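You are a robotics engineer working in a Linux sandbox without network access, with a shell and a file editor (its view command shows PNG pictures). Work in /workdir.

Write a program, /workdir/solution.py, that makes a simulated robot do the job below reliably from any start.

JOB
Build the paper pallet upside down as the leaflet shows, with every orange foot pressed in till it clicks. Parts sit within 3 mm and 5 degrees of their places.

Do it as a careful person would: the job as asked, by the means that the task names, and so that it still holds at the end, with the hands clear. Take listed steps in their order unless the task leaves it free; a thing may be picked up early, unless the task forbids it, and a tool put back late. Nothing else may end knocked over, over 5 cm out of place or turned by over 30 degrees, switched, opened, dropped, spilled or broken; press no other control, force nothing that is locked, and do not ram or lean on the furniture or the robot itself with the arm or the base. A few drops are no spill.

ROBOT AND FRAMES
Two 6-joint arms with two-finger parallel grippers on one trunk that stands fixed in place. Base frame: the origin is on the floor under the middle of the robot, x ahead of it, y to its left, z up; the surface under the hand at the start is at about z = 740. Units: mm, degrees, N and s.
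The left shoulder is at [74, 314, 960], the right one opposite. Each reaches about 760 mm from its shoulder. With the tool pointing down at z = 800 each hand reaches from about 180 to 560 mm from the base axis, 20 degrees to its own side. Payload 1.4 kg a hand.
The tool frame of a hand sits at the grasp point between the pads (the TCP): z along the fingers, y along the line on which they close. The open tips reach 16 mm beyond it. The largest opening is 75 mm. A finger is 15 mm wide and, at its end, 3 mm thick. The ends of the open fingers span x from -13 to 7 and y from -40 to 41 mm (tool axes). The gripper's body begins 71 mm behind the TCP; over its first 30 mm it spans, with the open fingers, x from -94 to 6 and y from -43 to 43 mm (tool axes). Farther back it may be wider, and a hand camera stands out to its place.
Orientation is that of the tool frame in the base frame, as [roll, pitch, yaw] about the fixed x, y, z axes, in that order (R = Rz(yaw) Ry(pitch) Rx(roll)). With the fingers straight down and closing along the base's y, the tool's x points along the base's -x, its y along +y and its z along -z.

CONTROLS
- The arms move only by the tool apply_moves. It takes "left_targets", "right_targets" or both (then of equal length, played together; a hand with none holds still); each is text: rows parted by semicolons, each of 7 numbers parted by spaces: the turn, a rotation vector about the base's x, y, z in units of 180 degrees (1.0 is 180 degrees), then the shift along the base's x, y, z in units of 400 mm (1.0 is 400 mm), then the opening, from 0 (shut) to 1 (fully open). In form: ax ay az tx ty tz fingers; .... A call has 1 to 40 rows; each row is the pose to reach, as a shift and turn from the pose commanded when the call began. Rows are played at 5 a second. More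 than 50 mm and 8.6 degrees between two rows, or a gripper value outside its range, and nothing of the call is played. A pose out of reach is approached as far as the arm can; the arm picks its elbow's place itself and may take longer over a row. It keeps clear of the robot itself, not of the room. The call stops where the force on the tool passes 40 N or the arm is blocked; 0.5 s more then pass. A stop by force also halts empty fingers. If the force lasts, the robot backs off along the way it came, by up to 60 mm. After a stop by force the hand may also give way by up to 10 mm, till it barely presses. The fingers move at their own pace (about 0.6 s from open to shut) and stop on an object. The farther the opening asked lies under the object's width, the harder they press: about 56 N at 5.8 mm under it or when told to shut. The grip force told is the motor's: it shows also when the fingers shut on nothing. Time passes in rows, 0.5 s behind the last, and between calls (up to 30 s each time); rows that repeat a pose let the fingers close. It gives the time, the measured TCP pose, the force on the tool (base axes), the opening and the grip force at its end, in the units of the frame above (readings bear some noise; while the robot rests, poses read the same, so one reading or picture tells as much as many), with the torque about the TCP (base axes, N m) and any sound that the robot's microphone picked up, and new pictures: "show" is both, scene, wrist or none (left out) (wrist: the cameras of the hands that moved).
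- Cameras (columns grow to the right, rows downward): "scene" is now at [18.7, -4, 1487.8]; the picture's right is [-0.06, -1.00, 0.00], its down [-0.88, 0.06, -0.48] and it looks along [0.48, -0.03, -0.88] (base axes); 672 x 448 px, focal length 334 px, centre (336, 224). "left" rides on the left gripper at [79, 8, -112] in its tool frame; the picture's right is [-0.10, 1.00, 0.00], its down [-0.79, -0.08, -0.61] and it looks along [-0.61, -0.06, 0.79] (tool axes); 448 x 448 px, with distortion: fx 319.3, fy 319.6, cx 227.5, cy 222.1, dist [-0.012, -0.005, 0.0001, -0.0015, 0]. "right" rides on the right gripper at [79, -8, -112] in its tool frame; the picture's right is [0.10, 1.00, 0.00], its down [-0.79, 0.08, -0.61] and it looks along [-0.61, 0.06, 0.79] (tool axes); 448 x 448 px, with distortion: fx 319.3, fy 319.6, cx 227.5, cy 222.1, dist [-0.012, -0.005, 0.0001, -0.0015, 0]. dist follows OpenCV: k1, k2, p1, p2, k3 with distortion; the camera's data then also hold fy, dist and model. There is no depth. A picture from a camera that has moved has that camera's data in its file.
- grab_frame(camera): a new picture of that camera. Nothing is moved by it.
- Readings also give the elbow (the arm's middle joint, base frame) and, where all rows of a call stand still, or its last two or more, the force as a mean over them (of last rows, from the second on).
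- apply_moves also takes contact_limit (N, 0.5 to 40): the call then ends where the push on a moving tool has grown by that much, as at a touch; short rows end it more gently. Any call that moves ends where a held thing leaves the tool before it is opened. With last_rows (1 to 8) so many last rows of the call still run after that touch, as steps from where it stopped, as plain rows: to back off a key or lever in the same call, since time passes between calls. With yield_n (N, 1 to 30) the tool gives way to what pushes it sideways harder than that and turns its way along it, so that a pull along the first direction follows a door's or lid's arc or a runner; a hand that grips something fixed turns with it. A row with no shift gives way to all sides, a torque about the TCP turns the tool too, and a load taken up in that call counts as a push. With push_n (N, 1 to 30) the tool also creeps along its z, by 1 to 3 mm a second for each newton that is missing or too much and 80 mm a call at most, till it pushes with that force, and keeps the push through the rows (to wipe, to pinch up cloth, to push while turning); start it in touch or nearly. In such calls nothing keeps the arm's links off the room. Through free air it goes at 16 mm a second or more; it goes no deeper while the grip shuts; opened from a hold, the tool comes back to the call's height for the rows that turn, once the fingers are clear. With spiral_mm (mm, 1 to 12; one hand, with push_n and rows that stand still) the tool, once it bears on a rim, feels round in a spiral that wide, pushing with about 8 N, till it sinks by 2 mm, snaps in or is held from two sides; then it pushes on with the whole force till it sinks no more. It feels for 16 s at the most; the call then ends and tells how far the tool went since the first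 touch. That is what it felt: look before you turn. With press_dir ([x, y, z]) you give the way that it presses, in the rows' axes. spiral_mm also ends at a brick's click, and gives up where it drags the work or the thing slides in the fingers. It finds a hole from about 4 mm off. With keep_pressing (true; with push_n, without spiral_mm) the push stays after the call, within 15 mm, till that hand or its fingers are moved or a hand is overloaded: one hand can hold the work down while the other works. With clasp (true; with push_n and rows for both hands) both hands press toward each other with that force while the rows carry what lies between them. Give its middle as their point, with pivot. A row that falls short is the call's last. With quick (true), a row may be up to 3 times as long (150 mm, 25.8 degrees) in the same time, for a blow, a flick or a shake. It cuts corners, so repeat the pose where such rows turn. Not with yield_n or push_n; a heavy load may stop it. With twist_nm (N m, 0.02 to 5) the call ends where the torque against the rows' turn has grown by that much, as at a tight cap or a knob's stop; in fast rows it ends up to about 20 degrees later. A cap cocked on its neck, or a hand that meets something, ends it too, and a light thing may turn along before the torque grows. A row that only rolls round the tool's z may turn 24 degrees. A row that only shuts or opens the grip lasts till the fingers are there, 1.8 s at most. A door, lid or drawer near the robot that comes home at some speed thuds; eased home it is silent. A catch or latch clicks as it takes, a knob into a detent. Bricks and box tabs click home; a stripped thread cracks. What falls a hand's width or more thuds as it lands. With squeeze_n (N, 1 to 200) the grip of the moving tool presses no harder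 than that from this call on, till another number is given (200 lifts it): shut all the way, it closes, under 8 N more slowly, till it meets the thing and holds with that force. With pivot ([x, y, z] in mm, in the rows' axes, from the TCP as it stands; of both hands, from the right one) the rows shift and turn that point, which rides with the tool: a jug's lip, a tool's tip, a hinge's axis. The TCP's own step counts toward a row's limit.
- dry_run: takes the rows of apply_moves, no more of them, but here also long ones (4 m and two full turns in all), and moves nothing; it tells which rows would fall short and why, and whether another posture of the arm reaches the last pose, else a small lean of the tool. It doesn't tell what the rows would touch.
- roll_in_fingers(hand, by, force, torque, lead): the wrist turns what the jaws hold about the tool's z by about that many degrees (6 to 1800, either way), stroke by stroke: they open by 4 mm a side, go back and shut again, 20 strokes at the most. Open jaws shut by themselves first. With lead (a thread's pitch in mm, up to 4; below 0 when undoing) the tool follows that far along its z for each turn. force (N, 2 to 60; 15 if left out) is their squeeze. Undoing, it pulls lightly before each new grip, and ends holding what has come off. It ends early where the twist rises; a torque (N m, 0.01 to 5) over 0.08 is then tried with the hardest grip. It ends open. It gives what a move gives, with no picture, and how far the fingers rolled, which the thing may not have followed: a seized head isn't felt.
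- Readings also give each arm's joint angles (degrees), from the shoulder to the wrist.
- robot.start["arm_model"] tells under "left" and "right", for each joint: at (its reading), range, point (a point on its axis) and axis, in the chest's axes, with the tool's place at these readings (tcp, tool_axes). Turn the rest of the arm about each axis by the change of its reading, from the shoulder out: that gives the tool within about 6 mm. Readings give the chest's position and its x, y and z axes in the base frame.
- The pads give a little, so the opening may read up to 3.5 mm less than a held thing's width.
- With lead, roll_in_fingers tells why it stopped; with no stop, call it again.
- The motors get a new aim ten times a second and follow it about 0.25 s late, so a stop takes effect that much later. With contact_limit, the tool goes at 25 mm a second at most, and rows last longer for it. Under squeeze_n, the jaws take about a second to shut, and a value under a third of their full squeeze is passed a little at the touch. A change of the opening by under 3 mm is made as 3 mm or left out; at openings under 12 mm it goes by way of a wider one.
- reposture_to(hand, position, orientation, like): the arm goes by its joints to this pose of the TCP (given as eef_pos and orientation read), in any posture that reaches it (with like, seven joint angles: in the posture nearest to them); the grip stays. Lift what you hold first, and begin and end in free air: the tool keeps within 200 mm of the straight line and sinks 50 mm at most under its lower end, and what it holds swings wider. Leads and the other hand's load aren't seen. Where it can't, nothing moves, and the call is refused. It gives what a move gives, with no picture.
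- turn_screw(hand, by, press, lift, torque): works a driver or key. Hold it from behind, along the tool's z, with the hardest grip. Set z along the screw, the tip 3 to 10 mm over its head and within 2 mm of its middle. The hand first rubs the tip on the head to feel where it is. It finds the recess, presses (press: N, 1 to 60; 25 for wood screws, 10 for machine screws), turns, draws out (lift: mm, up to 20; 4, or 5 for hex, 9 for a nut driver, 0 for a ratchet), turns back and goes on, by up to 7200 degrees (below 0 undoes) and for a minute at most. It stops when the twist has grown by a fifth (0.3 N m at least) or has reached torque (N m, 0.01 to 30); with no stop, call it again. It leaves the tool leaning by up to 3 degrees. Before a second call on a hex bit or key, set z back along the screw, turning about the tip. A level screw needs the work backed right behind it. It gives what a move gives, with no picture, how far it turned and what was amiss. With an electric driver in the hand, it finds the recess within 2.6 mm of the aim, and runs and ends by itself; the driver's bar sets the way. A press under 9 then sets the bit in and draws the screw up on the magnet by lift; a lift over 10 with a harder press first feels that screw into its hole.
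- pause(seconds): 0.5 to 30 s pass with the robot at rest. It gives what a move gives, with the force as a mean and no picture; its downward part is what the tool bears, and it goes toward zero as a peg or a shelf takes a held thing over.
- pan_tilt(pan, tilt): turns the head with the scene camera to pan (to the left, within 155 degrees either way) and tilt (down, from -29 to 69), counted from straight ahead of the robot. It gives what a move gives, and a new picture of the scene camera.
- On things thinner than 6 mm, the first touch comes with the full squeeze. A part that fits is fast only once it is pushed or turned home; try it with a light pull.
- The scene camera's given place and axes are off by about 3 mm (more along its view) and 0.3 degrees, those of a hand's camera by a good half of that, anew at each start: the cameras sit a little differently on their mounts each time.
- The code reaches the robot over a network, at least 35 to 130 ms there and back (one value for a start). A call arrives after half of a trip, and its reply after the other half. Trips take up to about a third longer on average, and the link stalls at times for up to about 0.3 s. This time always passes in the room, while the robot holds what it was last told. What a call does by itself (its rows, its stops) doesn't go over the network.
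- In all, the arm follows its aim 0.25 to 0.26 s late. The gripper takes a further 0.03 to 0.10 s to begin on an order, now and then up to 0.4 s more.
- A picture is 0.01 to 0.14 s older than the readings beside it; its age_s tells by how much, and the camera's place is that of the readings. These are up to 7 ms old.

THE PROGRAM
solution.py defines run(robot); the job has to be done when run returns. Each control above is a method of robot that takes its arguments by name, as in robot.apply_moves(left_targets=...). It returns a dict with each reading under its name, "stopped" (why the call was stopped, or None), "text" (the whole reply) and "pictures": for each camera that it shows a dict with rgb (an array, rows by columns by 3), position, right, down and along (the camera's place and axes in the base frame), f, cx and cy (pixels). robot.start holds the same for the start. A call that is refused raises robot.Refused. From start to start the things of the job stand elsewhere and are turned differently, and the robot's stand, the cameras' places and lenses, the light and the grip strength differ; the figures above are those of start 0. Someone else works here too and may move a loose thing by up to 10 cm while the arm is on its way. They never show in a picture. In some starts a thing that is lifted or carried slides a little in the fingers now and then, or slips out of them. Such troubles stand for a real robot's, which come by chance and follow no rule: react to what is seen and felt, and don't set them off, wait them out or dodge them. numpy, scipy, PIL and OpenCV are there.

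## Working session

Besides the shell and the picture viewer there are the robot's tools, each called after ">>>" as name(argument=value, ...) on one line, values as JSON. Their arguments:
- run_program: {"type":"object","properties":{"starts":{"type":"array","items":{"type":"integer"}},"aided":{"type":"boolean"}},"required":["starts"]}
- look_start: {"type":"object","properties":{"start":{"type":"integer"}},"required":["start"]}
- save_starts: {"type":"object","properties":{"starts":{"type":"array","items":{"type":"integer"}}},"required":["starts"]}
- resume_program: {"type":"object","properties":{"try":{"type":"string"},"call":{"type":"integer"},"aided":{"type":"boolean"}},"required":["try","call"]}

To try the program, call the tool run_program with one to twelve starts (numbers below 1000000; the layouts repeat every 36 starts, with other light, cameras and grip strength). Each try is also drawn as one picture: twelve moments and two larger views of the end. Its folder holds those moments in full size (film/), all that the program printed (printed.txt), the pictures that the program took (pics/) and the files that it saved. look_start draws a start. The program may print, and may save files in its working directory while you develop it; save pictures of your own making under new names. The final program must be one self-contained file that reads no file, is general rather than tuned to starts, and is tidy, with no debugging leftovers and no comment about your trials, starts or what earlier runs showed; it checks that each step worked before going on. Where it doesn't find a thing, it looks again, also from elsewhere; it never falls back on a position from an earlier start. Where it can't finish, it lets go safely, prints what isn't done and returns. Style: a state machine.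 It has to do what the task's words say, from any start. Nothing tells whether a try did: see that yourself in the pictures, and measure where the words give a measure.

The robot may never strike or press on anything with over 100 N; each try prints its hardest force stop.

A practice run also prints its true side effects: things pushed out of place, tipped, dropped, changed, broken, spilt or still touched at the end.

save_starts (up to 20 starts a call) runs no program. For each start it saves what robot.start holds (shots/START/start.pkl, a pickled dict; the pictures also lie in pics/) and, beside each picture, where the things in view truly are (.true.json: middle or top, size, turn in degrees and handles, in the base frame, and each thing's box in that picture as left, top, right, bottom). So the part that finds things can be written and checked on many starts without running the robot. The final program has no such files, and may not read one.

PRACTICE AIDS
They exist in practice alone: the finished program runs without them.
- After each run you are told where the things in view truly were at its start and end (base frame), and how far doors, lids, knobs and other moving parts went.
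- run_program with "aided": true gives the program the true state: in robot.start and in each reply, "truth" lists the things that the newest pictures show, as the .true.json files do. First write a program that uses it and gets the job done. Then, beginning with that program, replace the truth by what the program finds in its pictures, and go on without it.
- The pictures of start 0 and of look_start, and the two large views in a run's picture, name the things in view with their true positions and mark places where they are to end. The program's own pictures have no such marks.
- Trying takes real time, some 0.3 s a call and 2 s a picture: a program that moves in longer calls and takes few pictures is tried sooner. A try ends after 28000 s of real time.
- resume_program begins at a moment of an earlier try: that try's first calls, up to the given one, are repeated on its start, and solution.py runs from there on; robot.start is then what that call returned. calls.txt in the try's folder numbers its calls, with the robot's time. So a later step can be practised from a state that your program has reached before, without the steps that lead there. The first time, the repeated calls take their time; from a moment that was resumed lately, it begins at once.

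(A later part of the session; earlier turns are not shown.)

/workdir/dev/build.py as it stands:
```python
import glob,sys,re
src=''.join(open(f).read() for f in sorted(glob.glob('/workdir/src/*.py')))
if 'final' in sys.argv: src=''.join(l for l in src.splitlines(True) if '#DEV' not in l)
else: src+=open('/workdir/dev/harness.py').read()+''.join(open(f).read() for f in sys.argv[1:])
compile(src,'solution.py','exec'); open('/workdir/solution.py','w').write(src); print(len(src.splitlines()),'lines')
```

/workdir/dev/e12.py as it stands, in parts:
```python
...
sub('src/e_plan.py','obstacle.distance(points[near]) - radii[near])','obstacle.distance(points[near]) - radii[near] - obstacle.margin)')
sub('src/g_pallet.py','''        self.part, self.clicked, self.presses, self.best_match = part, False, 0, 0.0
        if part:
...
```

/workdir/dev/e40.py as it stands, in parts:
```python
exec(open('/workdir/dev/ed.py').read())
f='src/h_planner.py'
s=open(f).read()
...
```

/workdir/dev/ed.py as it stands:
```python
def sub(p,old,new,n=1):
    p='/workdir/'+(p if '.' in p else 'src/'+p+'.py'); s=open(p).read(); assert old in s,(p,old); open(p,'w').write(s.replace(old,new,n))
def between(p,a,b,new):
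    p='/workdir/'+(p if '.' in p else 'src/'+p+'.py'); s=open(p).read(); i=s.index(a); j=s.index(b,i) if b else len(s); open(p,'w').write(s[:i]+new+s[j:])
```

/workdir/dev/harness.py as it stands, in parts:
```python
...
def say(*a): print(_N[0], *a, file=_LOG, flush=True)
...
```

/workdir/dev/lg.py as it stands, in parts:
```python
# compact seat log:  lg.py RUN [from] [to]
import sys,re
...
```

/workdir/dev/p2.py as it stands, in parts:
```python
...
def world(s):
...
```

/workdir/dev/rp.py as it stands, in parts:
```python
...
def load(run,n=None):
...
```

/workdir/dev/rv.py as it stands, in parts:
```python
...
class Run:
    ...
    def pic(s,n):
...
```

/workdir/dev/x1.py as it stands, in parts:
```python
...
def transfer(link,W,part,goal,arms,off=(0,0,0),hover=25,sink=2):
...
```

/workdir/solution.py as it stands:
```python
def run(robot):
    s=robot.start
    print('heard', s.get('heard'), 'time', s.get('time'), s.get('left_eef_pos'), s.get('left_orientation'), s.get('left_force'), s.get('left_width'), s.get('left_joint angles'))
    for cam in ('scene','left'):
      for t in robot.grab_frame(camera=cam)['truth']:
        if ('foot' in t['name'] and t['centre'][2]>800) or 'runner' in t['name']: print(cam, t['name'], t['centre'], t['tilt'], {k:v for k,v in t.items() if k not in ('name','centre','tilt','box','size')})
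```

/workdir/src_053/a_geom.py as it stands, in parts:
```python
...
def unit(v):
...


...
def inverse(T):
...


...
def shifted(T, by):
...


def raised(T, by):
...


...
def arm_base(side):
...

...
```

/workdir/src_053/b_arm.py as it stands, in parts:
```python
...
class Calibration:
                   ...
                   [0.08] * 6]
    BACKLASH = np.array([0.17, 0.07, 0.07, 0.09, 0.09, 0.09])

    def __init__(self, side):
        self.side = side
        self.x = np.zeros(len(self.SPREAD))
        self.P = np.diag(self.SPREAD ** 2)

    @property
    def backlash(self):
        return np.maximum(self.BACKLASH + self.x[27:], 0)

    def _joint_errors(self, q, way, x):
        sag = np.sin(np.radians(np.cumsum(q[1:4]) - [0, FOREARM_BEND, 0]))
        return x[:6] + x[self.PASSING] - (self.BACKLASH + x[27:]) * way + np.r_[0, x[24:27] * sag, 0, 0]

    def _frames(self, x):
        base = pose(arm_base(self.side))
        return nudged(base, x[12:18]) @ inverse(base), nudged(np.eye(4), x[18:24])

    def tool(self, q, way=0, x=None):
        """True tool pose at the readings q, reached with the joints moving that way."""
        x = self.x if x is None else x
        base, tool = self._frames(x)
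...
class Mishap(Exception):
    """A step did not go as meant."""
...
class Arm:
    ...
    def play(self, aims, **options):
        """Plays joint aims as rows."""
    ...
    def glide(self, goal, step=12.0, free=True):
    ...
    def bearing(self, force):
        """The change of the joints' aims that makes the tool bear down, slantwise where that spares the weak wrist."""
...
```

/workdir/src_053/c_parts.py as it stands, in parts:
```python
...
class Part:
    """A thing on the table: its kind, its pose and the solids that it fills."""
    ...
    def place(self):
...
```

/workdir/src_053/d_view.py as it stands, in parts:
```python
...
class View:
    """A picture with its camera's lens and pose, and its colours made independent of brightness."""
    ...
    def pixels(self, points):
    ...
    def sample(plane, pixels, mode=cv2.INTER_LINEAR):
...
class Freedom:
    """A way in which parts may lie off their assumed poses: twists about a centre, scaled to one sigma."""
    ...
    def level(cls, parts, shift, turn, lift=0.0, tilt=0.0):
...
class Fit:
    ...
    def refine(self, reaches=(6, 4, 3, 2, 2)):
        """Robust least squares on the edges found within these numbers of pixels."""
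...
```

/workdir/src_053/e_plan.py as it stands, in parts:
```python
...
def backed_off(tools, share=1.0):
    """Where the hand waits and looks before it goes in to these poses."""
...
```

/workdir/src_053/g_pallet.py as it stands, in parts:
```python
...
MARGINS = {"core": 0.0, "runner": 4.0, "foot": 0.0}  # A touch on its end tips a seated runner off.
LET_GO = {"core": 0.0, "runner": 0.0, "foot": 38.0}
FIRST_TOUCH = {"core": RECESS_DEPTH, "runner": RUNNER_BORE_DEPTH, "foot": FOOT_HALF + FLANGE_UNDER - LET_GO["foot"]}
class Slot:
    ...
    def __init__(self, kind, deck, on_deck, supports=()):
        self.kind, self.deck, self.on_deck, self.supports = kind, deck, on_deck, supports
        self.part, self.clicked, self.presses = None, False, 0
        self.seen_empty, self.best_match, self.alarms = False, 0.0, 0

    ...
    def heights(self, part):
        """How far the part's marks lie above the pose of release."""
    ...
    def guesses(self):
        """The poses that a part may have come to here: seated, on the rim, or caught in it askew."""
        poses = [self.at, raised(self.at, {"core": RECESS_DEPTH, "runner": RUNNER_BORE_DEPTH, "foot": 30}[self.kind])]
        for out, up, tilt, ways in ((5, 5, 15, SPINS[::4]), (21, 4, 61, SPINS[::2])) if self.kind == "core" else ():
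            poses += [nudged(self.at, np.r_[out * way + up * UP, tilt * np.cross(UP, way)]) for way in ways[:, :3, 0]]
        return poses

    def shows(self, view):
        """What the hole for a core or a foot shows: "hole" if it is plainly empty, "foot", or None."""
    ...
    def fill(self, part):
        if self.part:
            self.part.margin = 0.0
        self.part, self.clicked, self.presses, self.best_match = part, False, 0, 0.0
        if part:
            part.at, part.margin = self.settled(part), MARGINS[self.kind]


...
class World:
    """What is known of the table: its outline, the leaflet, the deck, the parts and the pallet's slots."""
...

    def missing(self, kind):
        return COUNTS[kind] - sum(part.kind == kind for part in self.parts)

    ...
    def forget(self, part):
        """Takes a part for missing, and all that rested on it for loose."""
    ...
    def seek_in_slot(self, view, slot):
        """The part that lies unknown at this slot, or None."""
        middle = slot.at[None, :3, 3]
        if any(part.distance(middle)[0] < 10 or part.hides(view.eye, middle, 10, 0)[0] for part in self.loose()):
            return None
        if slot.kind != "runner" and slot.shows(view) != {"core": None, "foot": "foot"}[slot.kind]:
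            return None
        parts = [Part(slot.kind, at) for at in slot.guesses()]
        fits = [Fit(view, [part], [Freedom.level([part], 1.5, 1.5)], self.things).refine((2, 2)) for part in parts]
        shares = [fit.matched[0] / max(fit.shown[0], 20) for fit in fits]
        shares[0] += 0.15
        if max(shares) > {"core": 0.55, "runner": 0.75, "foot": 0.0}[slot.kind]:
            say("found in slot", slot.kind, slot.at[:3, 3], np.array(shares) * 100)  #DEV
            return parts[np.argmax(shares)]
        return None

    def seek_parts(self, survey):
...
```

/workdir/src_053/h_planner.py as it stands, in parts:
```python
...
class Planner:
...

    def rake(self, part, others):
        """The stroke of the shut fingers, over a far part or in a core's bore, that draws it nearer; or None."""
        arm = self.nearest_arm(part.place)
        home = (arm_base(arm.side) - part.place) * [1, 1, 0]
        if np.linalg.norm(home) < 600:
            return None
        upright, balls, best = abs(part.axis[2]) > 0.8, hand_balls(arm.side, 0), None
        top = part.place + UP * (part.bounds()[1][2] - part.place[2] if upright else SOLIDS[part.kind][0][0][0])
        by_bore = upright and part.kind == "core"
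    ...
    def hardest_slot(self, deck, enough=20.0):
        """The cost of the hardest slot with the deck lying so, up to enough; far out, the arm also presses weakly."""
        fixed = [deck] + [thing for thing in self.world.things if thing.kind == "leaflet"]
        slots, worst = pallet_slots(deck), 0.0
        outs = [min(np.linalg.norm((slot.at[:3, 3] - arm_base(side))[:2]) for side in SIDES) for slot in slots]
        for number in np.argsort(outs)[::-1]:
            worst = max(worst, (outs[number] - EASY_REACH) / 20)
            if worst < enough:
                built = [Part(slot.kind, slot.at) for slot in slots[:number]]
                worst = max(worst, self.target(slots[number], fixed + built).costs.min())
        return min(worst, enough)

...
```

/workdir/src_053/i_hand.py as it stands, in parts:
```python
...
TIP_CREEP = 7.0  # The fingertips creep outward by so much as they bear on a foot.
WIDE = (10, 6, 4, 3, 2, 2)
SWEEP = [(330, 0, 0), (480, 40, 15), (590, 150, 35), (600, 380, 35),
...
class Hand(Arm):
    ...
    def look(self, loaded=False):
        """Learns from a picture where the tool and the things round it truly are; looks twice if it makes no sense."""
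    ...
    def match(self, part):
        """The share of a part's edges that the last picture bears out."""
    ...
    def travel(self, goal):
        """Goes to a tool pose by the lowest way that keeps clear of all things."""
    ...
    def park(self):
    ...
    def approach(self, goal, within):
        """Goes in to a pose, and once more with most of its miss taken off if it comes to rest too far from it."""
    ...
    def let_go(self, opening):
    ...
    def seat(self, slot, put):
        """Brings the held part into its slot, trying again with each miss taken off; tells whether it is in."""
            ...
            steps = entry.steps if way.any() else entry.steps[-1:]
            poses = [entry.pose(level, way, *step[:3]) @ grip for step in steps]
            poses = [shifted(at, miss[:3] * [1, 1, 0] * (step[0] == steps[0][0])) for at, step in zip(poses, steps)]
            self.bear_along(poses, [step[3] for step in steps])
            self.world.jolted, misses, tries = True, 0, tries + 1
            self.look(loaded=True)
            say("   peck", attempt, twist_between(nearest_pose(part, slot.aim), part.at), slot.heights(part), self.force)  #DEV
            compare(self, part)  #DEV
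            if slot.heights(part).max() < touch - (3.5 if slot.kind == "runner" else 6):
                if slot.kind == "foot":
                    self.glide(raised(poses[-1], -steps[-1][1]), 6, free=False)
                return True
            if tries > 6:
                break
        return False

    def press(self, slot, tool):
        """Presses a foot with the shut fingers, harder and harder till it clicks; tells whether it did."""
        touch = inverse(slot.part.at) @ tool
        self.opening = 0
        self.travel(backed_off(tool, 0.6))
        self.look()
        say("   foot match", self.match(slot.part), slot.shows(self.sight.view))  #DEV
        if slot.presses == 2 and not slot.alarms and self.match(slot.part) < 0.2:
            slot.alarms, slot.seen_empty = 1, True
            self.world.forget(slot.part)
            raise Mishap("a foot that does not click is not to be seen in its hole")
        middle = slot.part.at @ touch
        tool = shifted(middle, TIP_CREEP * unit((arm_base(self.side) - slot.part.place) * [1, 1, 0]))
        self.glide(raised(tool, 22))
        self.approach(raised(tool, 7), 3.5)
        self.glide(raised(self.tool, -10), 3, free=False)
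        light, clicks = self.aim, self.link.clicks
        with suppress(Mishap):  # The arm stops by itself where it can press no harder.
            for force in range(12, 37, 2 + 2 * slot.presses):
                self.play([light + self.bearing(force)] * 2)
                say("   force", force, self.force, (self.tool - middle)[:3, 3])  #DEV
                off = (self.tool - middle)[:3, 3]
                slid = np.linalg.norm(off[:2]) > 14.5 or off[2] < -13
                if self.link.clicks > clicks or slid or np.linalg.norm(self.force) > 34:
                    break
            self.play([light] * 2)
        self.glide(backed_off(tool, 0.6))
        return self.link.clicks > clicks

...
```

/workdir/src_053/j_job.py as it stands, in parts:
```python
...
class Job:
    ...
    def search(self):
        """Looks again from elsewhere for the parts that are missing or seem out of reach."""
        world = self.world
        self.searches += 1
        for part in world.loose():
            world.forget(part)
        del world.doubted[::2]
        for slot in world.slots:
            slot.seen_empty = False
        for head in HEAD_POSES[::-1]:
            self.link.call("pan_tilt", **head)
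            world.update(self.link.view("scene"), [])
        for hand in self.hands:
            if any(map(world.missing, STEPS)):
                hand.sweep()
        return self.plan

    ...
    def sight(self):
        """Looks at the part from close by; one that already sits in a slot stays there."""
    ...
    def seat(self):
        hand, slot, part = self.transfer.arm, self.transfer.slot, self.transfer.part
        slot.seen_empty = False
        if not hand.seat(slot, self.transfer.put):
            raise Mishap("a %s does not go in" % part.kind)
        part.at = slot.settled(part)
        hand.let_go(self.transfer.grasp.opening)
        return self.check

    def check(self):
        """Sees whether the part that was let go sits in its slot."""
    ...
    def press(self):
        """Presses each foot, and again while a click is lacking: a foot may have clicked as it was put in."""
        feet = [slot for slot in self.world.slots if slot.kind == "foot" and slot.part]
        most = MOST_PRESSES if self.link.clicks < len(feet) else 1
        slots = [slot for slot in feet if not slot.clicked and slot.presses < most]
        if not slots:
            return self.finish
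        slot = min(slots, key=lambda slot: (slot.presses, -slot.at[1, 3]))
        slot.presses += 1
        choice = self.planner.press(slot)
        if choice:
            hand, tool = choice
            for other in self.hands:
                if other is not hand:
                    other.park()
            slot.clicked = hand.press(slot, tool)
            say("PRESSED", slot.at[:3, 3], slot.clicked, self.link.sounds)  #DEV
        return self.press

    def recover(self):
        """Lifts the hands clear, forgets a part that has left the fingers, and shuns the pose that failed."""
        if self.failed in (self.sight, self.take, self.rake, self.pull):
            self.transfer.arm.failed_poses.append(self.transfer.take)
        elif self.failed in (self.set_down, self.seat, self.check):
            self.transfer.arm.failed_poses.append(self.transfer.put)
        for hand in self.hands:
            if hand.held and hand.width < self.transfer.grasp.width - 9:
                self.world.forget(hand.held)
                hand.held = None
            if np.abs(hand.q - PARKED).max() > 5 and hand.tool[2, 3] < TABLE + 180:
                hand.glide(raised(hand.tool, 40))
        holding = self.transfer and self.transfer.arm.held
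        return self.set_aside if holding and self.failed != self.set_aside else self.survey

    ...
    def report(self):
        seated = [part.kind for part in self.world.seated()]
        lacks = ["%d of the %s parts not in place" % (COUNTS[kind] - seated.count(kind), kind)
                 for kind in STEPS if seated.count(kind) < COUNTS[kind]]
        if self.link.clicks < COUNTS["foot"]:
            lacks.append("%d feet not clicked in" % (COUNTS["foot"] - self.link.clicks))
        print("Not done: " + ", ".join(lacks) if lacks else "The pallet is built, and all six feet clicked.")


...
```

```bash
cd /workdir; cat > dev/e1.py <<'E'
from ed import *
# staged sinking of feet
sub('i_hand','''            if slot.heights(part).max() < touch - (3.5 if slot.kind == "runner" else 6):
                if slot.kind == "foot":
                    self.glide(raised(poses[-1], -steps[-1][1]), 6, free=False)
                return True
''','''            caught = slot.heights(part).max() < touch - (3.5 if slot.kind == "runner" else 6)
            if caught and (slot.kind != "foot" or self.sink(poses[-1], steps[-1][1])):
                return True
''')
sub('i_hand','''    def press(self, slot, tool):
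''','''    def sink(self, aim, depth):
        """Lowers a foot farther into its hole; stops and tells if it jams, as it would then lever its runner off."""
        start = self.tool[2, 3]
        for down in (depth / 2, depth):
            self.glide(raised(aim, -down), 6, free=False)
            say("   sunk", down, round(start - self.tool[2, 3], 1))  #DEV
            if start - self.tool[2, 3] < down / 2:
                return False
        return True

    def press(self, slot, tool):
''')
between('i_hand','''        """Presses a foot with the shut fingers''','''    def rake(''','''        """Presses a foot with the shut fingers, harder and harder till it clicks or the fingers slide."""
        touch = inverse(slot.part.at) @ tool
        self.opening = 0
        self.travel(backed_off(tool, 0.6))
        self.look()
        say("   foot match", self.match(slot.part), slot.shows(self.sight.view))  #DEV
        if not slot.alarms and self.match(slot.part) < 0.35:
            slot.alarms, slot.seen_empty = 1, True
            self.world.forget(slot.part)
            raise Mishap("a foot is not to be seen in its hole")
        middle = slot.part.at @ touch
        tool = shifted(middle, TIP_CREEP * unit((arm_base(self.side) - slot.part.place) * [1, 1, 0]))
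        self.glide(raised(tool, 22))
        self.approach(raised(tool, 7), 3.5)
        self.glide(raised(self.tool, -10), 3, free=False)
        light, clicks, enough = self.aim, self.link.clicks, 25 if slot.clicked else 34
        with suppress(Mishap):  # The arm stops by itself where it can press no harder.
            for force in range(12, 37, 2 + 2 * slot.presses):
                self.play([light + self.bearing(force)] * 2)
                say("   force", force, self.force, (self.tool - middle)[:3, 3])  #DEV
                off = (self.tool - middle)[:3, 3]
                slot.firm = np.linalg.norm(off[:2]) < 14.5 and off[2] > -13
                if self.link.clicks > clicks or not slot.firm or np.linalg.norm(self.force) > enough:
                    break
        self.glide(raised(self.tool, 25), 8, free=False)
        self.glide(backed_off(tool, 0.6))
        slot.clicked |= self.link.clicks > clicks

''')
sub('g_pallet','''        self.part, self.clicked, self.presses = None, False, 0
''','''        self.part, self.clicked, self.firm, self.presses = None, False, False, 0
''')
sub('g_pallet','''self.part, self.clicked, self.presses, self.best_match = part, False, 0, 0.0''','''self.part, self.firm, self.presses, self.best_match = part, False, 0, 0.0''')
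sub('g_pallet','''    @property
    def ready(self):
''','''    @property
    def out(self):
        """How far the slot lies from the nearer arm."""
        return min(np.linalg.norm((self.at[:3, 3] - arm_base(side))[:2]) for side in SIDES)

    @property
    def ready(self):
''')
sub('g_pallet','''        for out, up, tilt, ways in ((5, 5, 15, SPINS[::4]), (21, 4, 61, SPINS[::2])) if self.kind == "core" else ():
''','''        for out, up, tilt, ways in ASKEW[self.kind]:
''')
sub('g_pallet','''seated, on the rim, or caught in it askew."""''','''seated, on the rim, or askew with its end in the hole."""''')
sub('g_pallet','''LET_GO = {''','''ASKEW = {"core": [(5, 5, 15, SPINS[::4]), (21, 4, 61, SPINS[::2])], "runner": [], "foot": [(34, 48, 81, SPINS)]}
LET_GO = {''')
sub('h_planner','''        outs = [min(np.linalg.norm((slot.at[:3, 3] - arm_base(side))[:2]) for side in SIDES) for slot in slots]
        for number in np.argsort(outs)[::-1]:
            worst = max(worst, (outs[number] - EASY_REACH) / 20)
''','''        for number in np.argsort([-slot.out for slot in slots]):
            worst = max(worst, (slots[number].out - EASY_REACH) / 20)
''')
sub('j_job','''        slot.seen_empty = False
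        if not hand.seat(''','''        slot.seen_empty, slot.clicked, clicks = False, False, self.link.clicks
        if not hand.seat(''')
sub('j_job','''        hand.let_go(self.transfer.grasp.opening)
        return self.check
''','''        hand.let_go(self.transfer.grasp.opening)
        slot.clicked = self.link.clicks > clicks
        return self.check
''')
between('j_job','''        """Presses each foot, and again''','''    def recover(''','''        """Presses each foot till it has clicked and borne the press; near ones first, to hold their runners down."""
        slots = [slot for slot in self.world.unpressed() if slot.presses < MOST_PRESSES]
        if not slots:
            return self.finish
        slot = min(slots, key=lambda slot: (slot.presses, slot.out))
        slot.presses += 1
        choice = self.planner.press(slot)
        if choice:
            hand, tool = choice
            for other in self.hands:
                if other is not hand:
                    other.park()
            hand.press(slot, tool)
            say("PRESSED", slot.at[:3, 3], slot.clicked and slot.firm, slot.clicked, self.link.sounds)  #DEV
        return self.press

''')
sub('j_job','''        if self.link.clicks < COUNTS["foot"]:
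            lacks.append("%d feet not clicked in" % (COUNTS["foot"] - self.link.clicks))
''','''        if self.world.unpressed():
            lacks.append("%d feet not surely clicked in" % len(self.world.unpressed()))
''')
sub('g_pallet','''    def missing(self, kind):
''','''    def unpressed(self):
        return [slot for slot in self.slots if slot.kind == "foot" and slot.part and not (slot.clicked and slot.firm)]

    def missing(self, kind):
''')
E
cd dev && python e1.py && cd .. && python dev/build.py && python dev/smoke.py runs/021_start9 140 | tail -5
```

```text
2654 lines
Trouble: a core does not go in
Trouble: a core is not where it was
calls 131 robot s 274.3 real s 14 cpu 17
replayed
```

>>> resume_program(try="053_start396", call=275, aided=true)

```text
start 396: the program ran to its end; ended at 1009 s after 199 calls; force stops 0; side effects: none; picture: runs/063_start396/film.png
truly, at the start (base frame, mm): pallet deck middle [468.0, -40.0, 750.0], turned -93.0 degrees; pallet core middle [314.0, 221.0, 770.0], turned 81.0 degrees; pallet core middle [288.0, 304.0, 770.0], turned 159.0 degrees; pallet core middle [381.0, 388.0, 770.0], turned 161.0 degrees; pallet core middle [370.0, 298.0, 770.0], turned -54.0 degrees; pallet core middle [478.0, 524.0, 770.0], turned -45.0 degrees; pallet core middle [548.0, 346.0, 770.0], turned -180.0 degrees; pallet runner middle [432.0, -293.0, 748.0], turned -90.0 degrees; pallet runner middle [464.0, -391.0, 748.0], turned -89.0 degrees; pallet foot middle [514.0, 221.0, 781.0], turned -81.0 degrees; pallet foot middle [764.0, 263.0, 761.0], turned -40.0 degrees; pallet foot middle [448.0, 383.0, 761.0], turned 170.0 degrees; pallet foot middle [587.0, 256.0, 761.0], turned -177.0 degrees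; pallet foot middle [764.0, 421.0, 761.0], turned 126.0 degrees
truly, at the end (base frame, mm): pallet deck middle [468.0, -39.0, 750.0], turned -93.0 degrees; pallet core middle [366.0, 126.0, 780.0], turned -119.0 degrees; pallet core middle [561.0, -235.0, 781.0], turned 174.0 degrees; pallet core middle [578.0, -44.0, 780.0], turned 171.0 degrees; pallet core middle [358.0, -33.0, 780.0], turned -64.0 degrees; pallet core middle [586.0, 115.0, 780.0], turned -93.0 degrees; pallet core middle [344.0, -256.0, 791.0], turned -176.0 degrees; pallet runner middle [452.0, -283.0, 760.0], turned 84.0 degrees; pallet runner middle [434.0, -429.0, 748.0], turned -150.0 degrees; pallet runner middle [441.0, 271.0, 759.0], turned 130.0 degrees; pallet foot middle [359.0, 203.0, 783.0], turned -62.0 degrees; pallet foot middle [764.0, 263.0, 761.0], turned -40.0 degrees; pallet foot middle [429.0, 427.0, 761.0], turned -68.0 degrees; pallet foot middle [587.0, 256.0, 761.0], turned -177.0 degrees; pallet foot middle [764.0, 421.0, 761.0], turned 126.0 degrees; pallet foot middle [661.0, 463.0, 761.0], turned 138.0 degrees
Trouble: a foot lies otherwise than planned
Trouble: a core lies otherwise than planned
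Trouble: a core is not where it was
Trouble: a core is not where it was
Trouble: a core lies otherwise than planned
Trouble: the deck is not where it was
Trouble: the deck is not where it was
Trouble: a runner lies otherwise than planned
Trouble: the deck is not where it was
Trouble: a core lies otherwise than planned
Trouble: the deck is not where it was
Trouble: the deck is not where it was
Not done: 4 of the core parts not in place, 3 of the runner parts not in place, 6 of the foot parts not in place
calls 199 robot s 1009.1 real s 345 cpu 118
```

```bash
cd /workdir; cat > dev/x7.py <<'E'
_discover = World.discover
def _prefilled(self, view):
    ok = _discover(self, view)
    for slot in self.slots[:9]:
        self.parts.append(Part(slot.kind, slot.at)); slot.fill(self.parts[-1])
    return ok
World.discover = _prefilled
_init = Job.__init__
def _no_pull(self, robot):
    _init(self, robot); self.pulls = 99
Job.__init__ = _no_pull
E
python dev/build.py dev/x7.py
```

```text
2665 lines
```

>>> resume_program(try="053_start396", call=275, aided=true)

```text
start 396: the program ran to its end; ended at 1328 s after 409 calls; force stops 0; side effects: none; picture: runs/064_start396/film.png
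truly, at the start (base frame, mm): pallet deck middle [468.0, -40.0, 750.0], turned -93.0 degrees; pallet core middle [314.0, 221.0, 770.0], turned 81.0 degrees; pallet core middle [288.0, 304.0, 770.0], turned 159.0 degrees; pallet core middle [381.0, 388.0, 770.0], turned 161.0 degrees; pallet core middle [370.0, 298.0, 770.0], turned -54.0 degrees; pallet core middle [478.0, 524.0, 770.0], turned -45.0 degrees; pallet core middle [548.0, 346.0, 770.0], turned -180.0 degrees; pallet runner middle [432.0, -293.0, 748.0], turned -90.0 degrees; pallet runner middle [464.0, -391.0, 748.0], turned -89.0 degrees; pallet foot middle [514.0, 221.0, 781.0], turned -81.0 degrees; pallet foot middle [764.0, 263.0, 761.0], turned -40.0 degrees; pallet foot middle [448.0, 383.0, 761.0], turned 170.0 degrees; pallet foot middle [587.0, 256.0, 761.0], turned -177.0 degrees; pallet foot middle [764.0, 421.0, 761.0], turned 126.0 degrees
truly, at the end (base frame, mm): pallet deck middle [468.0, -39.0, 750.0], turned -93.0 degrees; pallet core middle [578.0, -44.0, 780.0], turned 171.0 degrees; pallet runner middle [461.0, -199.0, 812.0], turned -92.0 degrees; pallet runner middle [469.0, -39.0, 812.0], turned -93.0 degrees; pallet runner middle [476.0, 120.0, 812.0], turned 88.0 degrees; pallet foot middle [366.0, 126.0, 791.0], turned -105.0 degrees; pallet foot middle [570.0, -204.0, 791.0], turned 25.0 degrees; pallet foot middle [350.0, -193.0, 791.0], turned 172.0 degrees; pallet foot middle [358.0, -34.0, 791.0], turned -90.0 degrees; pallet foot middle [578.0, -44.0, 791.0], turned 14.0 degrees; pallet foot middle [585.0, 116.0, 791.0], turned 176.0 degrees
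Trouble: a foot lies otherwise than planned
Trouble: a foot lies otherwise than planned
Trouble: a foot lies otherwise than planned
Trouble: a foot is gone from before the fingers
Trouble: the left arm stopped: stopped in row 6 (left hand): the held thing left the tool; the commanded pose is now the measured one
The pallet is built, and all six feet clicked.
calls 409 robot s 1328.0 real s 501 cpu 50
```

```bash
cd /workdir; python dev/lg.py runs/064_start396 | grep -v hover | cut -c1-170 | head -70; grep -c sunk runs/064_start396/log.txt; grep "sunk\|foot match" runs/064_start396/log.txt | tr '\n' ';'
```

```text
4 found in slot foot [364.7 123.4 791] [115 25 5.5 4.2 4.2 4.2 4.1 4 4 3.8 4.4 6.2 10.4 13.8 16.5 19.7 28.9 36.8 43.2 18.9 18.9 13.3 11.8 10.7 7.8 7.6 5.1 6 5.5 5.5 5.3 6
18 PLAN foot left [601.1 146.5 781] -> [440 450 761.] a-30 l48 s11 k34 4.6
20 refound 0.6168702777089744 (array([567.7, 131.7, 781]), array([0.7, -0.7, 0.1]))
20 TROUBLE a foot lies otherwise than planned
23 lost foot [578.2 128.1 778.4] [16.] [6.]
23 PLAN foot left [601 146.5 781] -> [440 450 761.] a-30 l48 s11 k34 5.6
25 refound 0.6074981892108917 (array([568.6, 128.9, 781]), array([0.8, -0.6, 0.1]))
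25 TROUBLE a foot lies otherwise than planned
28 PLAN foot left [585.6 255.2 761] -> [440 450 761.] a35 l84 s6 k0 0.9
36 == set_down
40 down [-4.7 0.3 -1.3 0.7 0.2 0.2] -1.2
44 PLAN foot left [585.3 138.6 780.5] -> [510 380 761.] a35 l-48 s6 k0 5.6
48 refound 0.0 None
48 TROUBLE a foot lies otherwise than planned
51 PLAN foot left [553.4 131.8 840.4] -> [357.9 -36.4 829] slot a35 l6 s0 k0 5.6
57 TROUBLE a foot is gone from before the fingers
60 PLAN foot right [553.5 131.3 840.4] -> [351 -196.3 829] slot a35 l6 s0 k0 6.3
69 again [-0.4 -0.5 0.1]
74 way [0 0 0.] [0 0 0.]
80 peck 1 [0.9 -1 21.9 0 0.3 0] [21.9] [-0.7 0.7 2] | T[351, -195, 851] t0 e[1.3 0.5 -0.1]
87 PLAN foot left [432.5 454.1 761.1] -> [381.2 42.3 801] a35 l30 s0 k0 3.6
94 CALL apply_moves {} {'stopped': 'stopped in row 6 (left hand): the held thing left the tool; the commanded pose is now the measured one'}
94 TROUBLE the left arm stopped: stopped in row 6 (left hand): the held thing left the tool; the commanded pose is now the measured one
97 PLAN foot left [435.3 474 761] -> [381.2 42.3 801] a35 l30 s0 k0 4.1
104 again [-0.2 -0.3 0.5]
107 == set_down
111 down [-2.9 -1.7 3.4 2.1 -1.9 -0.1] 2.6
115 PLAN foot left [372.6 44.1 801] -> [357.8 -36.7 829] slot a35 l-18 s0 k0 0.3
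122 again [1.5 1.5 1]
127 way [0 0 0.] [0 0 0.]
133 peck 1 [0.4 -1 16.7 -0.5 -0.2 0] [16.7] [0 0.3 1.1] | T[358, -32, 847] t0 e[1.4 -3 -1.3]
140 PLAN foot left [658.8 461.9 761] -> [607.5 418.4 761] a0 l0 s0 k0 0.8
151 lost foot [658.2 463.2 761] [96.] [0.]
151 PLAN foot left [594.1 403.5 761] -> [440 450 761.] a35 l-120 s0 k0 1.4
158 again [0.1 -0.7 0.3]
161 == set_down
165 down [-5 -1 -2.7 0.2 1.2 0.1] -3.2
169 PLAN foot left [431.5 449 761.4] -> [585.4 114.6 829] slot a35 l-54 s0 k0 1.5
176 again [1.3 0.2 0.6]
181 way [0 0 0.] [0 0 0.]
189 peck 2 [-0.7 0.6 17.9 -0.3 0.3 -0] [17.9] [0.3 0.5 2.6] | T[584, 117, 846] t1 e[-0 -1.1 0.9]
196 PLAN foot left [762.7 262.5 761] -> [730.3 283.1 761] a0 l0 s0 k0 2.7
207 lost foot [763.9 262.4 761] [64.] [0.]
207 PLAN foot left [728.4 282.7 761] -> [680 313.9 761] a0 l0 s0 k0 1.8
218 lost foot [732 279.5 761] [70.] [0.]
218 PLAN foot left [669.1 318.3 761] -> [470.9 40.7 801] a35 l30 s0 k0 3.4
225 again [-0.4 0.4 0.2]
228 == set_down
232 down [-3 0.2 0.9 -1.2 0.7 0.3] 0.5
236 PLAN foot right [472.3 44.1 801] -> [570.9 -203.7 829] slot a35 l-24 s0 k0 0.6
246 way [0 0 0.] [0 0 0.]
252 peck 1 [1.8 -0.8 18.3 0.4 -0.2 -0] [18.3] [-0.2 0.1 2] | T[571, -206, 847] t1 e[2.1 1.3 0.3]
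259 peck 3 [0.9 -0.7 18.2 0.5 0.1 0] [18.2] [0.5 0.1 1.1] | T[572, -206, 847] t1 e[1.3 1.5 0.2]
270 peck 7 [7.3 -0.8 33.2 0.6 -0.4 -0] [33.2] [-1.8 -0.9 4.9] | T[580, -205, 861] t1 e[0.2 1.1 1.2]
276 peck 9 [-0.2 1.2 20.2 0.3 -0.3 -0] [20.2] [0.8 -0.3 1.7] | T[572, -203, 848] t1 e[0.4 1.4 1.2]
283 PLAN foot left [762.1 421.9 761] -> [440 450 761.] a35 l36 s6 k-18 2.7
291 == set_down
295 down [-0.1 -2.3 0.4 -1.1 -0.2 -0.7] 0.3
299 PLAN foot left [442.1 445.2 761.1] -> [471.6 40.4 801] a35 l30 s0 k0 3.6
306 again [-2.1 -1.8 -0.9]
309 == set_down
313 down [-4.5 -2.8 0.6 -1.6 0.6 0.2] 0.1
317 PLAN foot right [468.8 41.9 801] -> [578.2 -44 829] slot a35 l-36 s0 k0 0.8
324 again [0.3 1.8 1.1]
329 way [0 0 0.] [0 0 0.]
335 peck 1 [2.7 1.3 26.7 0.8 -1 -0] [26.7] [-1.4 -1.3 2.5] | T[580, -44, 856] t1 e[1.1 1.3 -0.3]
339 peck 2 [2.2 0.7 25 0.6 -1.1 0] [25.] [1.2 0.1 1.4] | T[578, -45, 854] t1 e[2 1.2 -0]
353 CALL apply_moves {} {'heard': 'snap'}
355 PRESSED [351.2 -195.8 791] True True ['snap']
363 CALL apply_moves {} {'heard': 'snap'}
12
81    sunk 10.0 10.2;82    sunk 20.0 20.6;134    sunk 10.0 11.1;135    sunk 20.0 19.6;190    sunk 10.0 7.9;191    sunk 20.0 19.6;253    sunk 10.0 3.7;260    sunk 10.0 3.5;277    sunk 10.0 12.0;278    sunk 20.0 19.9;340    sunk 10.0 8.9;341    sunk 20.0 20.8;348    foot match 1.0 foot;358    foot match 1.0 foot;368    foot match 0.9722222222222222 foot;377    foot match 0.9210526315789473 foot;390    foot match 0.9166666666666666 foot;399    foot match 0.9054441260744984 foot;
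```

```bash
cd /workdir; cat > dev/e1.py <<'E'
from ed import *
sub('i_hand','''            caught = slot.heights(part).max() < touch - (3.5 if slot.kind == "runner" else 6)
            if caught and (slot.kind != "foot" or self.sink(poses[-1], steps[-1][1])):
                return True
''','''            height = slot.heights(part).max()
            caught = height < touch - (3.5 if slot.kind == "runner" else 6)
            if caught and (slot.kind != "foot" or self.sink(poses[-1], height)):
                return True
''')
between('i_hand','''    def sink(''','''    def press(''','''    def sink(self, aim, height):
        """Lowers a foot from this height to its release; gives up if it jams, as it would lever its runner off."""
        release = self.tool[2, 3] - height
        for down, highest in SINKING:
            self.glide(raised(aim, -down), 6, free=False)
            say("   sunk", down, round(self.tool[2, 3] - release, 1))  #DEV
            if self.tool[2, 3] - release > highest:
                return False
        return True

''')
sub('i_hand','''WIDE = (''','''SINKING = ((10, 20), (20, 15))  # How far a foot is led down, and how high above its release it may then still be.
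WIDE = (''')
E
cd dev && python e1.py && cd .. && python dev/build.py; cat dev/rp.py | sed -n 1,6p; sed -n 25,50p dev/rp.py; cat dev/q4.py | head -30
```

```text
2656 lines
# replay from a checkpoint with recorded replies:  job=load(run,n); play(job,until)
exec(open('/workdir/dev/rv.py').read())
import types; _m=sys.modules['sol']=types.ModuleType('sol'); vars(_m).update({k:v for k,v in globals().items() if isinstance(v,type)})
def logcall(*a): pass
def checkpoint(*a): pass
def compare(*a): pass
def load(run,n=None):
    r=Run(run); ST=pickle.load(open(run+'/states.pkl','rb')); n=max(k for k in ST if n is None or k<=n)
    name,job=pickle.loads(ST[n]); robot=Robot(r,n); fresh=Job(robot)
    job.link.robot,job.link.reply,job.troubles,job.first=robot,robot.start,fresh.troubles,name
    for o,f in [(job,fresh),(job.world,fresh.world),(job.planner,fresh.planner)]+list(zip(job.hands,fresh.hands))+list(zip(job.world.slots,pallet_slots(job.world.deck)))+[(p,Part(p.kind,p.at)) for p in job.world.things if p.kind in SOLIDS]: _patch(o,f)
    return job
def play(job,until):
    job.link.robot.until=until; job.prepare=lambda: getattr(job,job.first)
    try: job.run()
    except Done: pass
exec(open('/workdir/dev/rp.py').read())
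VERB=True
job=load('runs/'+sys.argv[1],int(sys.argv[2])); play(job,int(sys.argv[3]))
```

```bash
cd /workdir; cat > dev/t1.py <<'E'
exec(open('/workdir/dev/rp.py').read())
job=load('runs/064_start396',18); r=job.link.robot.r; w=job.world
for n in (4,23,28,44):
    v=View(r.pic(n)); v.camera=v.camera@w.scene_error
    for s in w.slots[9:11]:
        top = raised(s.supports[0].part.at, RUNNER_HALF[2]); px=v.pixels(np.r_[s.aim[:2, 3], top[2, 3]][None])
        parts=[Part('foot',at) for at in s.guesses()]
        fits=[Fit(v,[p],[Freedom.level([p],1.5,1.5)],[t for t in w.things if t.kind!='foot']).refine((2,2)) for p in parts]
        sh=np.array([f.matched[0]/max(f.shown[0],20) for f in fits])
        print(n,s.at[:2,3].round(),s.shows(v),v.sample(v.redness,px),(sh*100).round().astype(int),parts[sh.argmax()].place.round())
E
python dev/t1.py
```

```text
4 [ 571. -206.] hole [0.25] [6 0 0 4 4 4 0 0 0 0 0 0 0 3 0 0 7 1 0 0 0 0 0 0 0 0 0 0 0 0 0 0] [ 538. -198.  839.]
4 [ 351. -196.] hole [0.26] [17  0  0  0  0  0  0  1  0  0  0  0  0  7 11 12 18  7  4  0  0  0  0  0  0  0  0  0  0  0  0  0] [ 319. -189.  839.]
23 [ 571. -206.] None [0.] [0 0 0 0 0 0 0 0 0 0 0 0 0 0 0 0 0 0 0 0 0 0 0 0 0 0 0 0 0 0 0 0] [ 571. -206.  791.]
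23 [ 351. -196.] None [0.] [0 0 0 0 0 0 0 0 0 0 0 0 0 0 0 0 0 0 0 0 0 0 0 0 0 0 0 0 0 0 0 0] [ 351. -196.  791.]
28 [ 571. -206.] None [0.] [0 0 0 0 0 0 0 0 0 0 0 0 0 0 0 0 0 0 0 0 0 0 0 0 0 0 0 0 0 0 0 0] [ 571. -206.  791.]
28 [ 351. -196.] None [0.] [0 0 0 0 0 0 0 0 0 0 0 0 0 0 0 0 0 0 0 0 0 0 0 0 0 0 0 0 0 0 0 0] [ 351. -196.  791.]
44 [ 571. -206.] None [0.] [0 0 0 0 0 0 0 0 0 0 0 0 0 0 0 0 0 0 0 0 0 0 0 0 0 0 0 0 0 0 0 0] [ 571. -206.  791.]
44 [ 351. -196.] None [0.] [0 0 0 0 0 0 0 0 0 0 0 0 0 0 0 0 0 0 0 0 0 0 0 0 0 0 0 0 0 0 0 0] [ 351. -196.  791.]
```

```bash
cd /workdir; sed -i 's/for n in (4,23,28,44)/for n in [k for k in r.F if "scene" in r.F[k]][:6]/; s/w.slots\[9:11\]/w.slots[13:15]/' dev/t1.py; python dev/t1.py
```

```text
3 [584. 114.] hole [0.53] [ 3 17  6 11 11  8  6  3  9 11 11 15 18 21 28 62 62 17 13  9  7  5  3  1  2  2  4  1  3  6  4 14] [553. 128. 839.]
3 [365. 123.] foot [0.69] [100  28   5   4   4   4   4   4   4   4   4   6  13  14  16  20  25  39  42  16  19  13  12  12   9   6   5   6   5   7   5   5] [365. 125. 791.]
4 [584. 114.] hole [0.54] [ 3 17  6 11 10  8  6  3  9 13 21 14 21 21 28 62 64 16 11  9  7  5  3  1  2  2  4  3  3  7  4 17] [553. 128. 839.]
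4 [365. 123.] foot [0.69] [100  25   5   3   4   4   4   4   4   4   4   6  10  14  15  20  28  39  43  18  22  13   9  13   8   5   5   7   5   7   5   5] [365. 125. 791.]
6 [584. 114.] hole [0.54] [ 3 20  6 11 13  8  6  3  9 11 15 15 18 19 28 61 64 19 13  9  7  5  3  1  2  2  4  3  4  7  4 16] [553. 128. 839.]
6 [365. 123.] foot [0.68] [100  25   5   4   4   4   4   4   4   4   4   6  10  14  16  20  29  37  43  19  19  13  12  11   8   8   5   6   5   5   5   7] [365. 125. 791.]
25 [584. 114.] hole [0.54] [ 3 17  3 11 12  6  6  3  9 13 12 14 18 21 28 62 66 17 13  9  7  5  3  1  2  2  5  1  4  7  4 14] [553. 128. 839.]
25 [365. 123.] foot [0.69] [100  25   5   4   4   4   4   4   4   4   4   6  12  12  16  20  30  38  42  19  19  13  12  11   8   6   5   6   5   5   5   4] [365. 125. 791.]
30 [584. 114.] hole [0.53] [ 3 17  6 11 11  6  6  3  9 13 12 16 17 19 28 62 65 17 11  9  7  5  3  1  2  2  5  3  4  7  4 14] [553. 128. 839.]
30 [365. 123.] foot [0.68] [100  25   5   4   4   4   4   4   4   4   4   6  13  14  16  20  25  41  42  18  19  13  12  11   9   5   5   4   5   5   5   4] [365. 125. 791.]
46 [584. 114.] hole [0.53] [ 3 17  6 13 10  7  4  4  8 13 17 14 21 19 28 62 62 17 11  9  6  5  3  1  2  2  5  3  4  6  4 14] [553. 128. 839.]
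46 [365. 123.] foot [0.69] [100  25   5   4   4   4   4   4   5   4   4   6  14  14  16  20  25  41  43  16  24  13  12  11   9   5   8   7   5   7   5   5] [365. 125. 791.]
```

```bash
cd /workdir; cat > dev/e1.py <<'E'
from ed import *
sub('g_pallet','''        if slot.kind != "runner" and slot.shows(view) != {"core": None, "foot": "foot"}[slot.kind]:
            return None
''','''        if slot.kind == "core" and slot.shows(view):
            return None
''')
sub('g_pallet','''        if max(shares) > {"core": 0.55, "runner": 0.75, "foot": 0.0}[slot.kind]:
            say("found in slot", slot.kind, slot.at[:3, 3], np.array(shares) * 100)  #DEV
            return parts[np.argmax(shares)]
        return None
''','''        if max(shares) > (0.75 if slot.kind == "runner" else 0.55):
            say("found in slot", slot.kind, slot.at[:3, 3], np.argmax(shares), np.array([shares[0], max(shares)]) * 100)  #DEV
            return parts[np.argmax(shares)]
        return parts[0] if slot.kind == "foot" and slot.shows(view) == "foot" else None
''')
E
cd dev && python e1.py && cd .. && python dev/build.py dev/x7.py
```

```text
2667 lines
```

>>> resume_program(try="053_start396", call=275, aided=true)

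```text
start 396: the program ran to its end; ended at 1134 s after 316 calls; force stops 0; side effects: none; picture: runs/065_start396/film.png
truly, at the start (base frame, mm): pallet deck middle [468.0, -40.0, 750.0], turned -93.0 degrees; pallet core middle [314.0, 221.0, 770.0], turned 81.0 degrees; pallet core middle [288.0, 304.0, 770.0], turned 159.0 degrees; pallet core middle [381.0, 388.0, 770.0], turned 161.0 degrees; pallet core middle [370.0, 298.0, 770.0], turned -54.0 degrees; pallet core middle [478.0, 524.0, 770.0], turned -45.0 degrees; pallet core middle [548.0, 346.0, 770.0], turned -180.0 degrees; pallet runner middle [432.0, -293.0, 748.0], turned -90.0 degrees; pallet runner middle [464.0, -391.0, 748.0], turned -89.0 degrees; pallet foot middle [514.0, 221.0, 781.0], turned -81.0 degrees; pallet foot middle [764.0, 263.0, 761.0], turned -40.0 degrees; pallet foot middle [448.0, 383.0, 761.0], turned 170.0 degrees; pallet foot middle [587.0, 256.0, 761.0], turned -177.0 degrees; pallet foot middle [764.0, 421.0, 761.0], turned 126.0 degrees
truly, at the end (base frame, mm): pallet deck middle [468.0, -39.0, 750.0], turned -93.0 degrees; pallet core middle [578.0, -45.0, 780.0], turned 171.0 degrees; pallet runner middle [459.0, -200.0, 812.0], turned -93.0 degrees; pallet runner middle [468.0, -39.0, 812.0], turned -93.0 degrees; pallet runner middle [476.0, 120.0, 812.0], turned 87.0 degrees; pallet foot middle [366.0, 126.0, 791.0], turned -105.0 degrees; pallet foot middle [570.0, -204.0, 791.0], turned 10.0 degrees; pallet foot middle [350.0, -193.0, 791.0], turned 171.0 degrees; pallet foot middle [585.0, 115.0, 791.0], turned 141.0 degrees; pallet foot middle [578.0, -44.0, 791.0], turned 48.0 degrees; pallet foot middle [358.0,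 -34.0, 791.0], turned 87.0 degrees
The pallet is built, and all six feet clicked.
calls 316 robot s 1134.3 real s 348 cpu 27
```

```bash
cd /workdir; python dev/build.py && python dev/smoke.py runs/021_start9 140 | tail -2
```

```text
2656 lines
calls 131 robot s 274.3 real s 14 cpu 17
replayed
```

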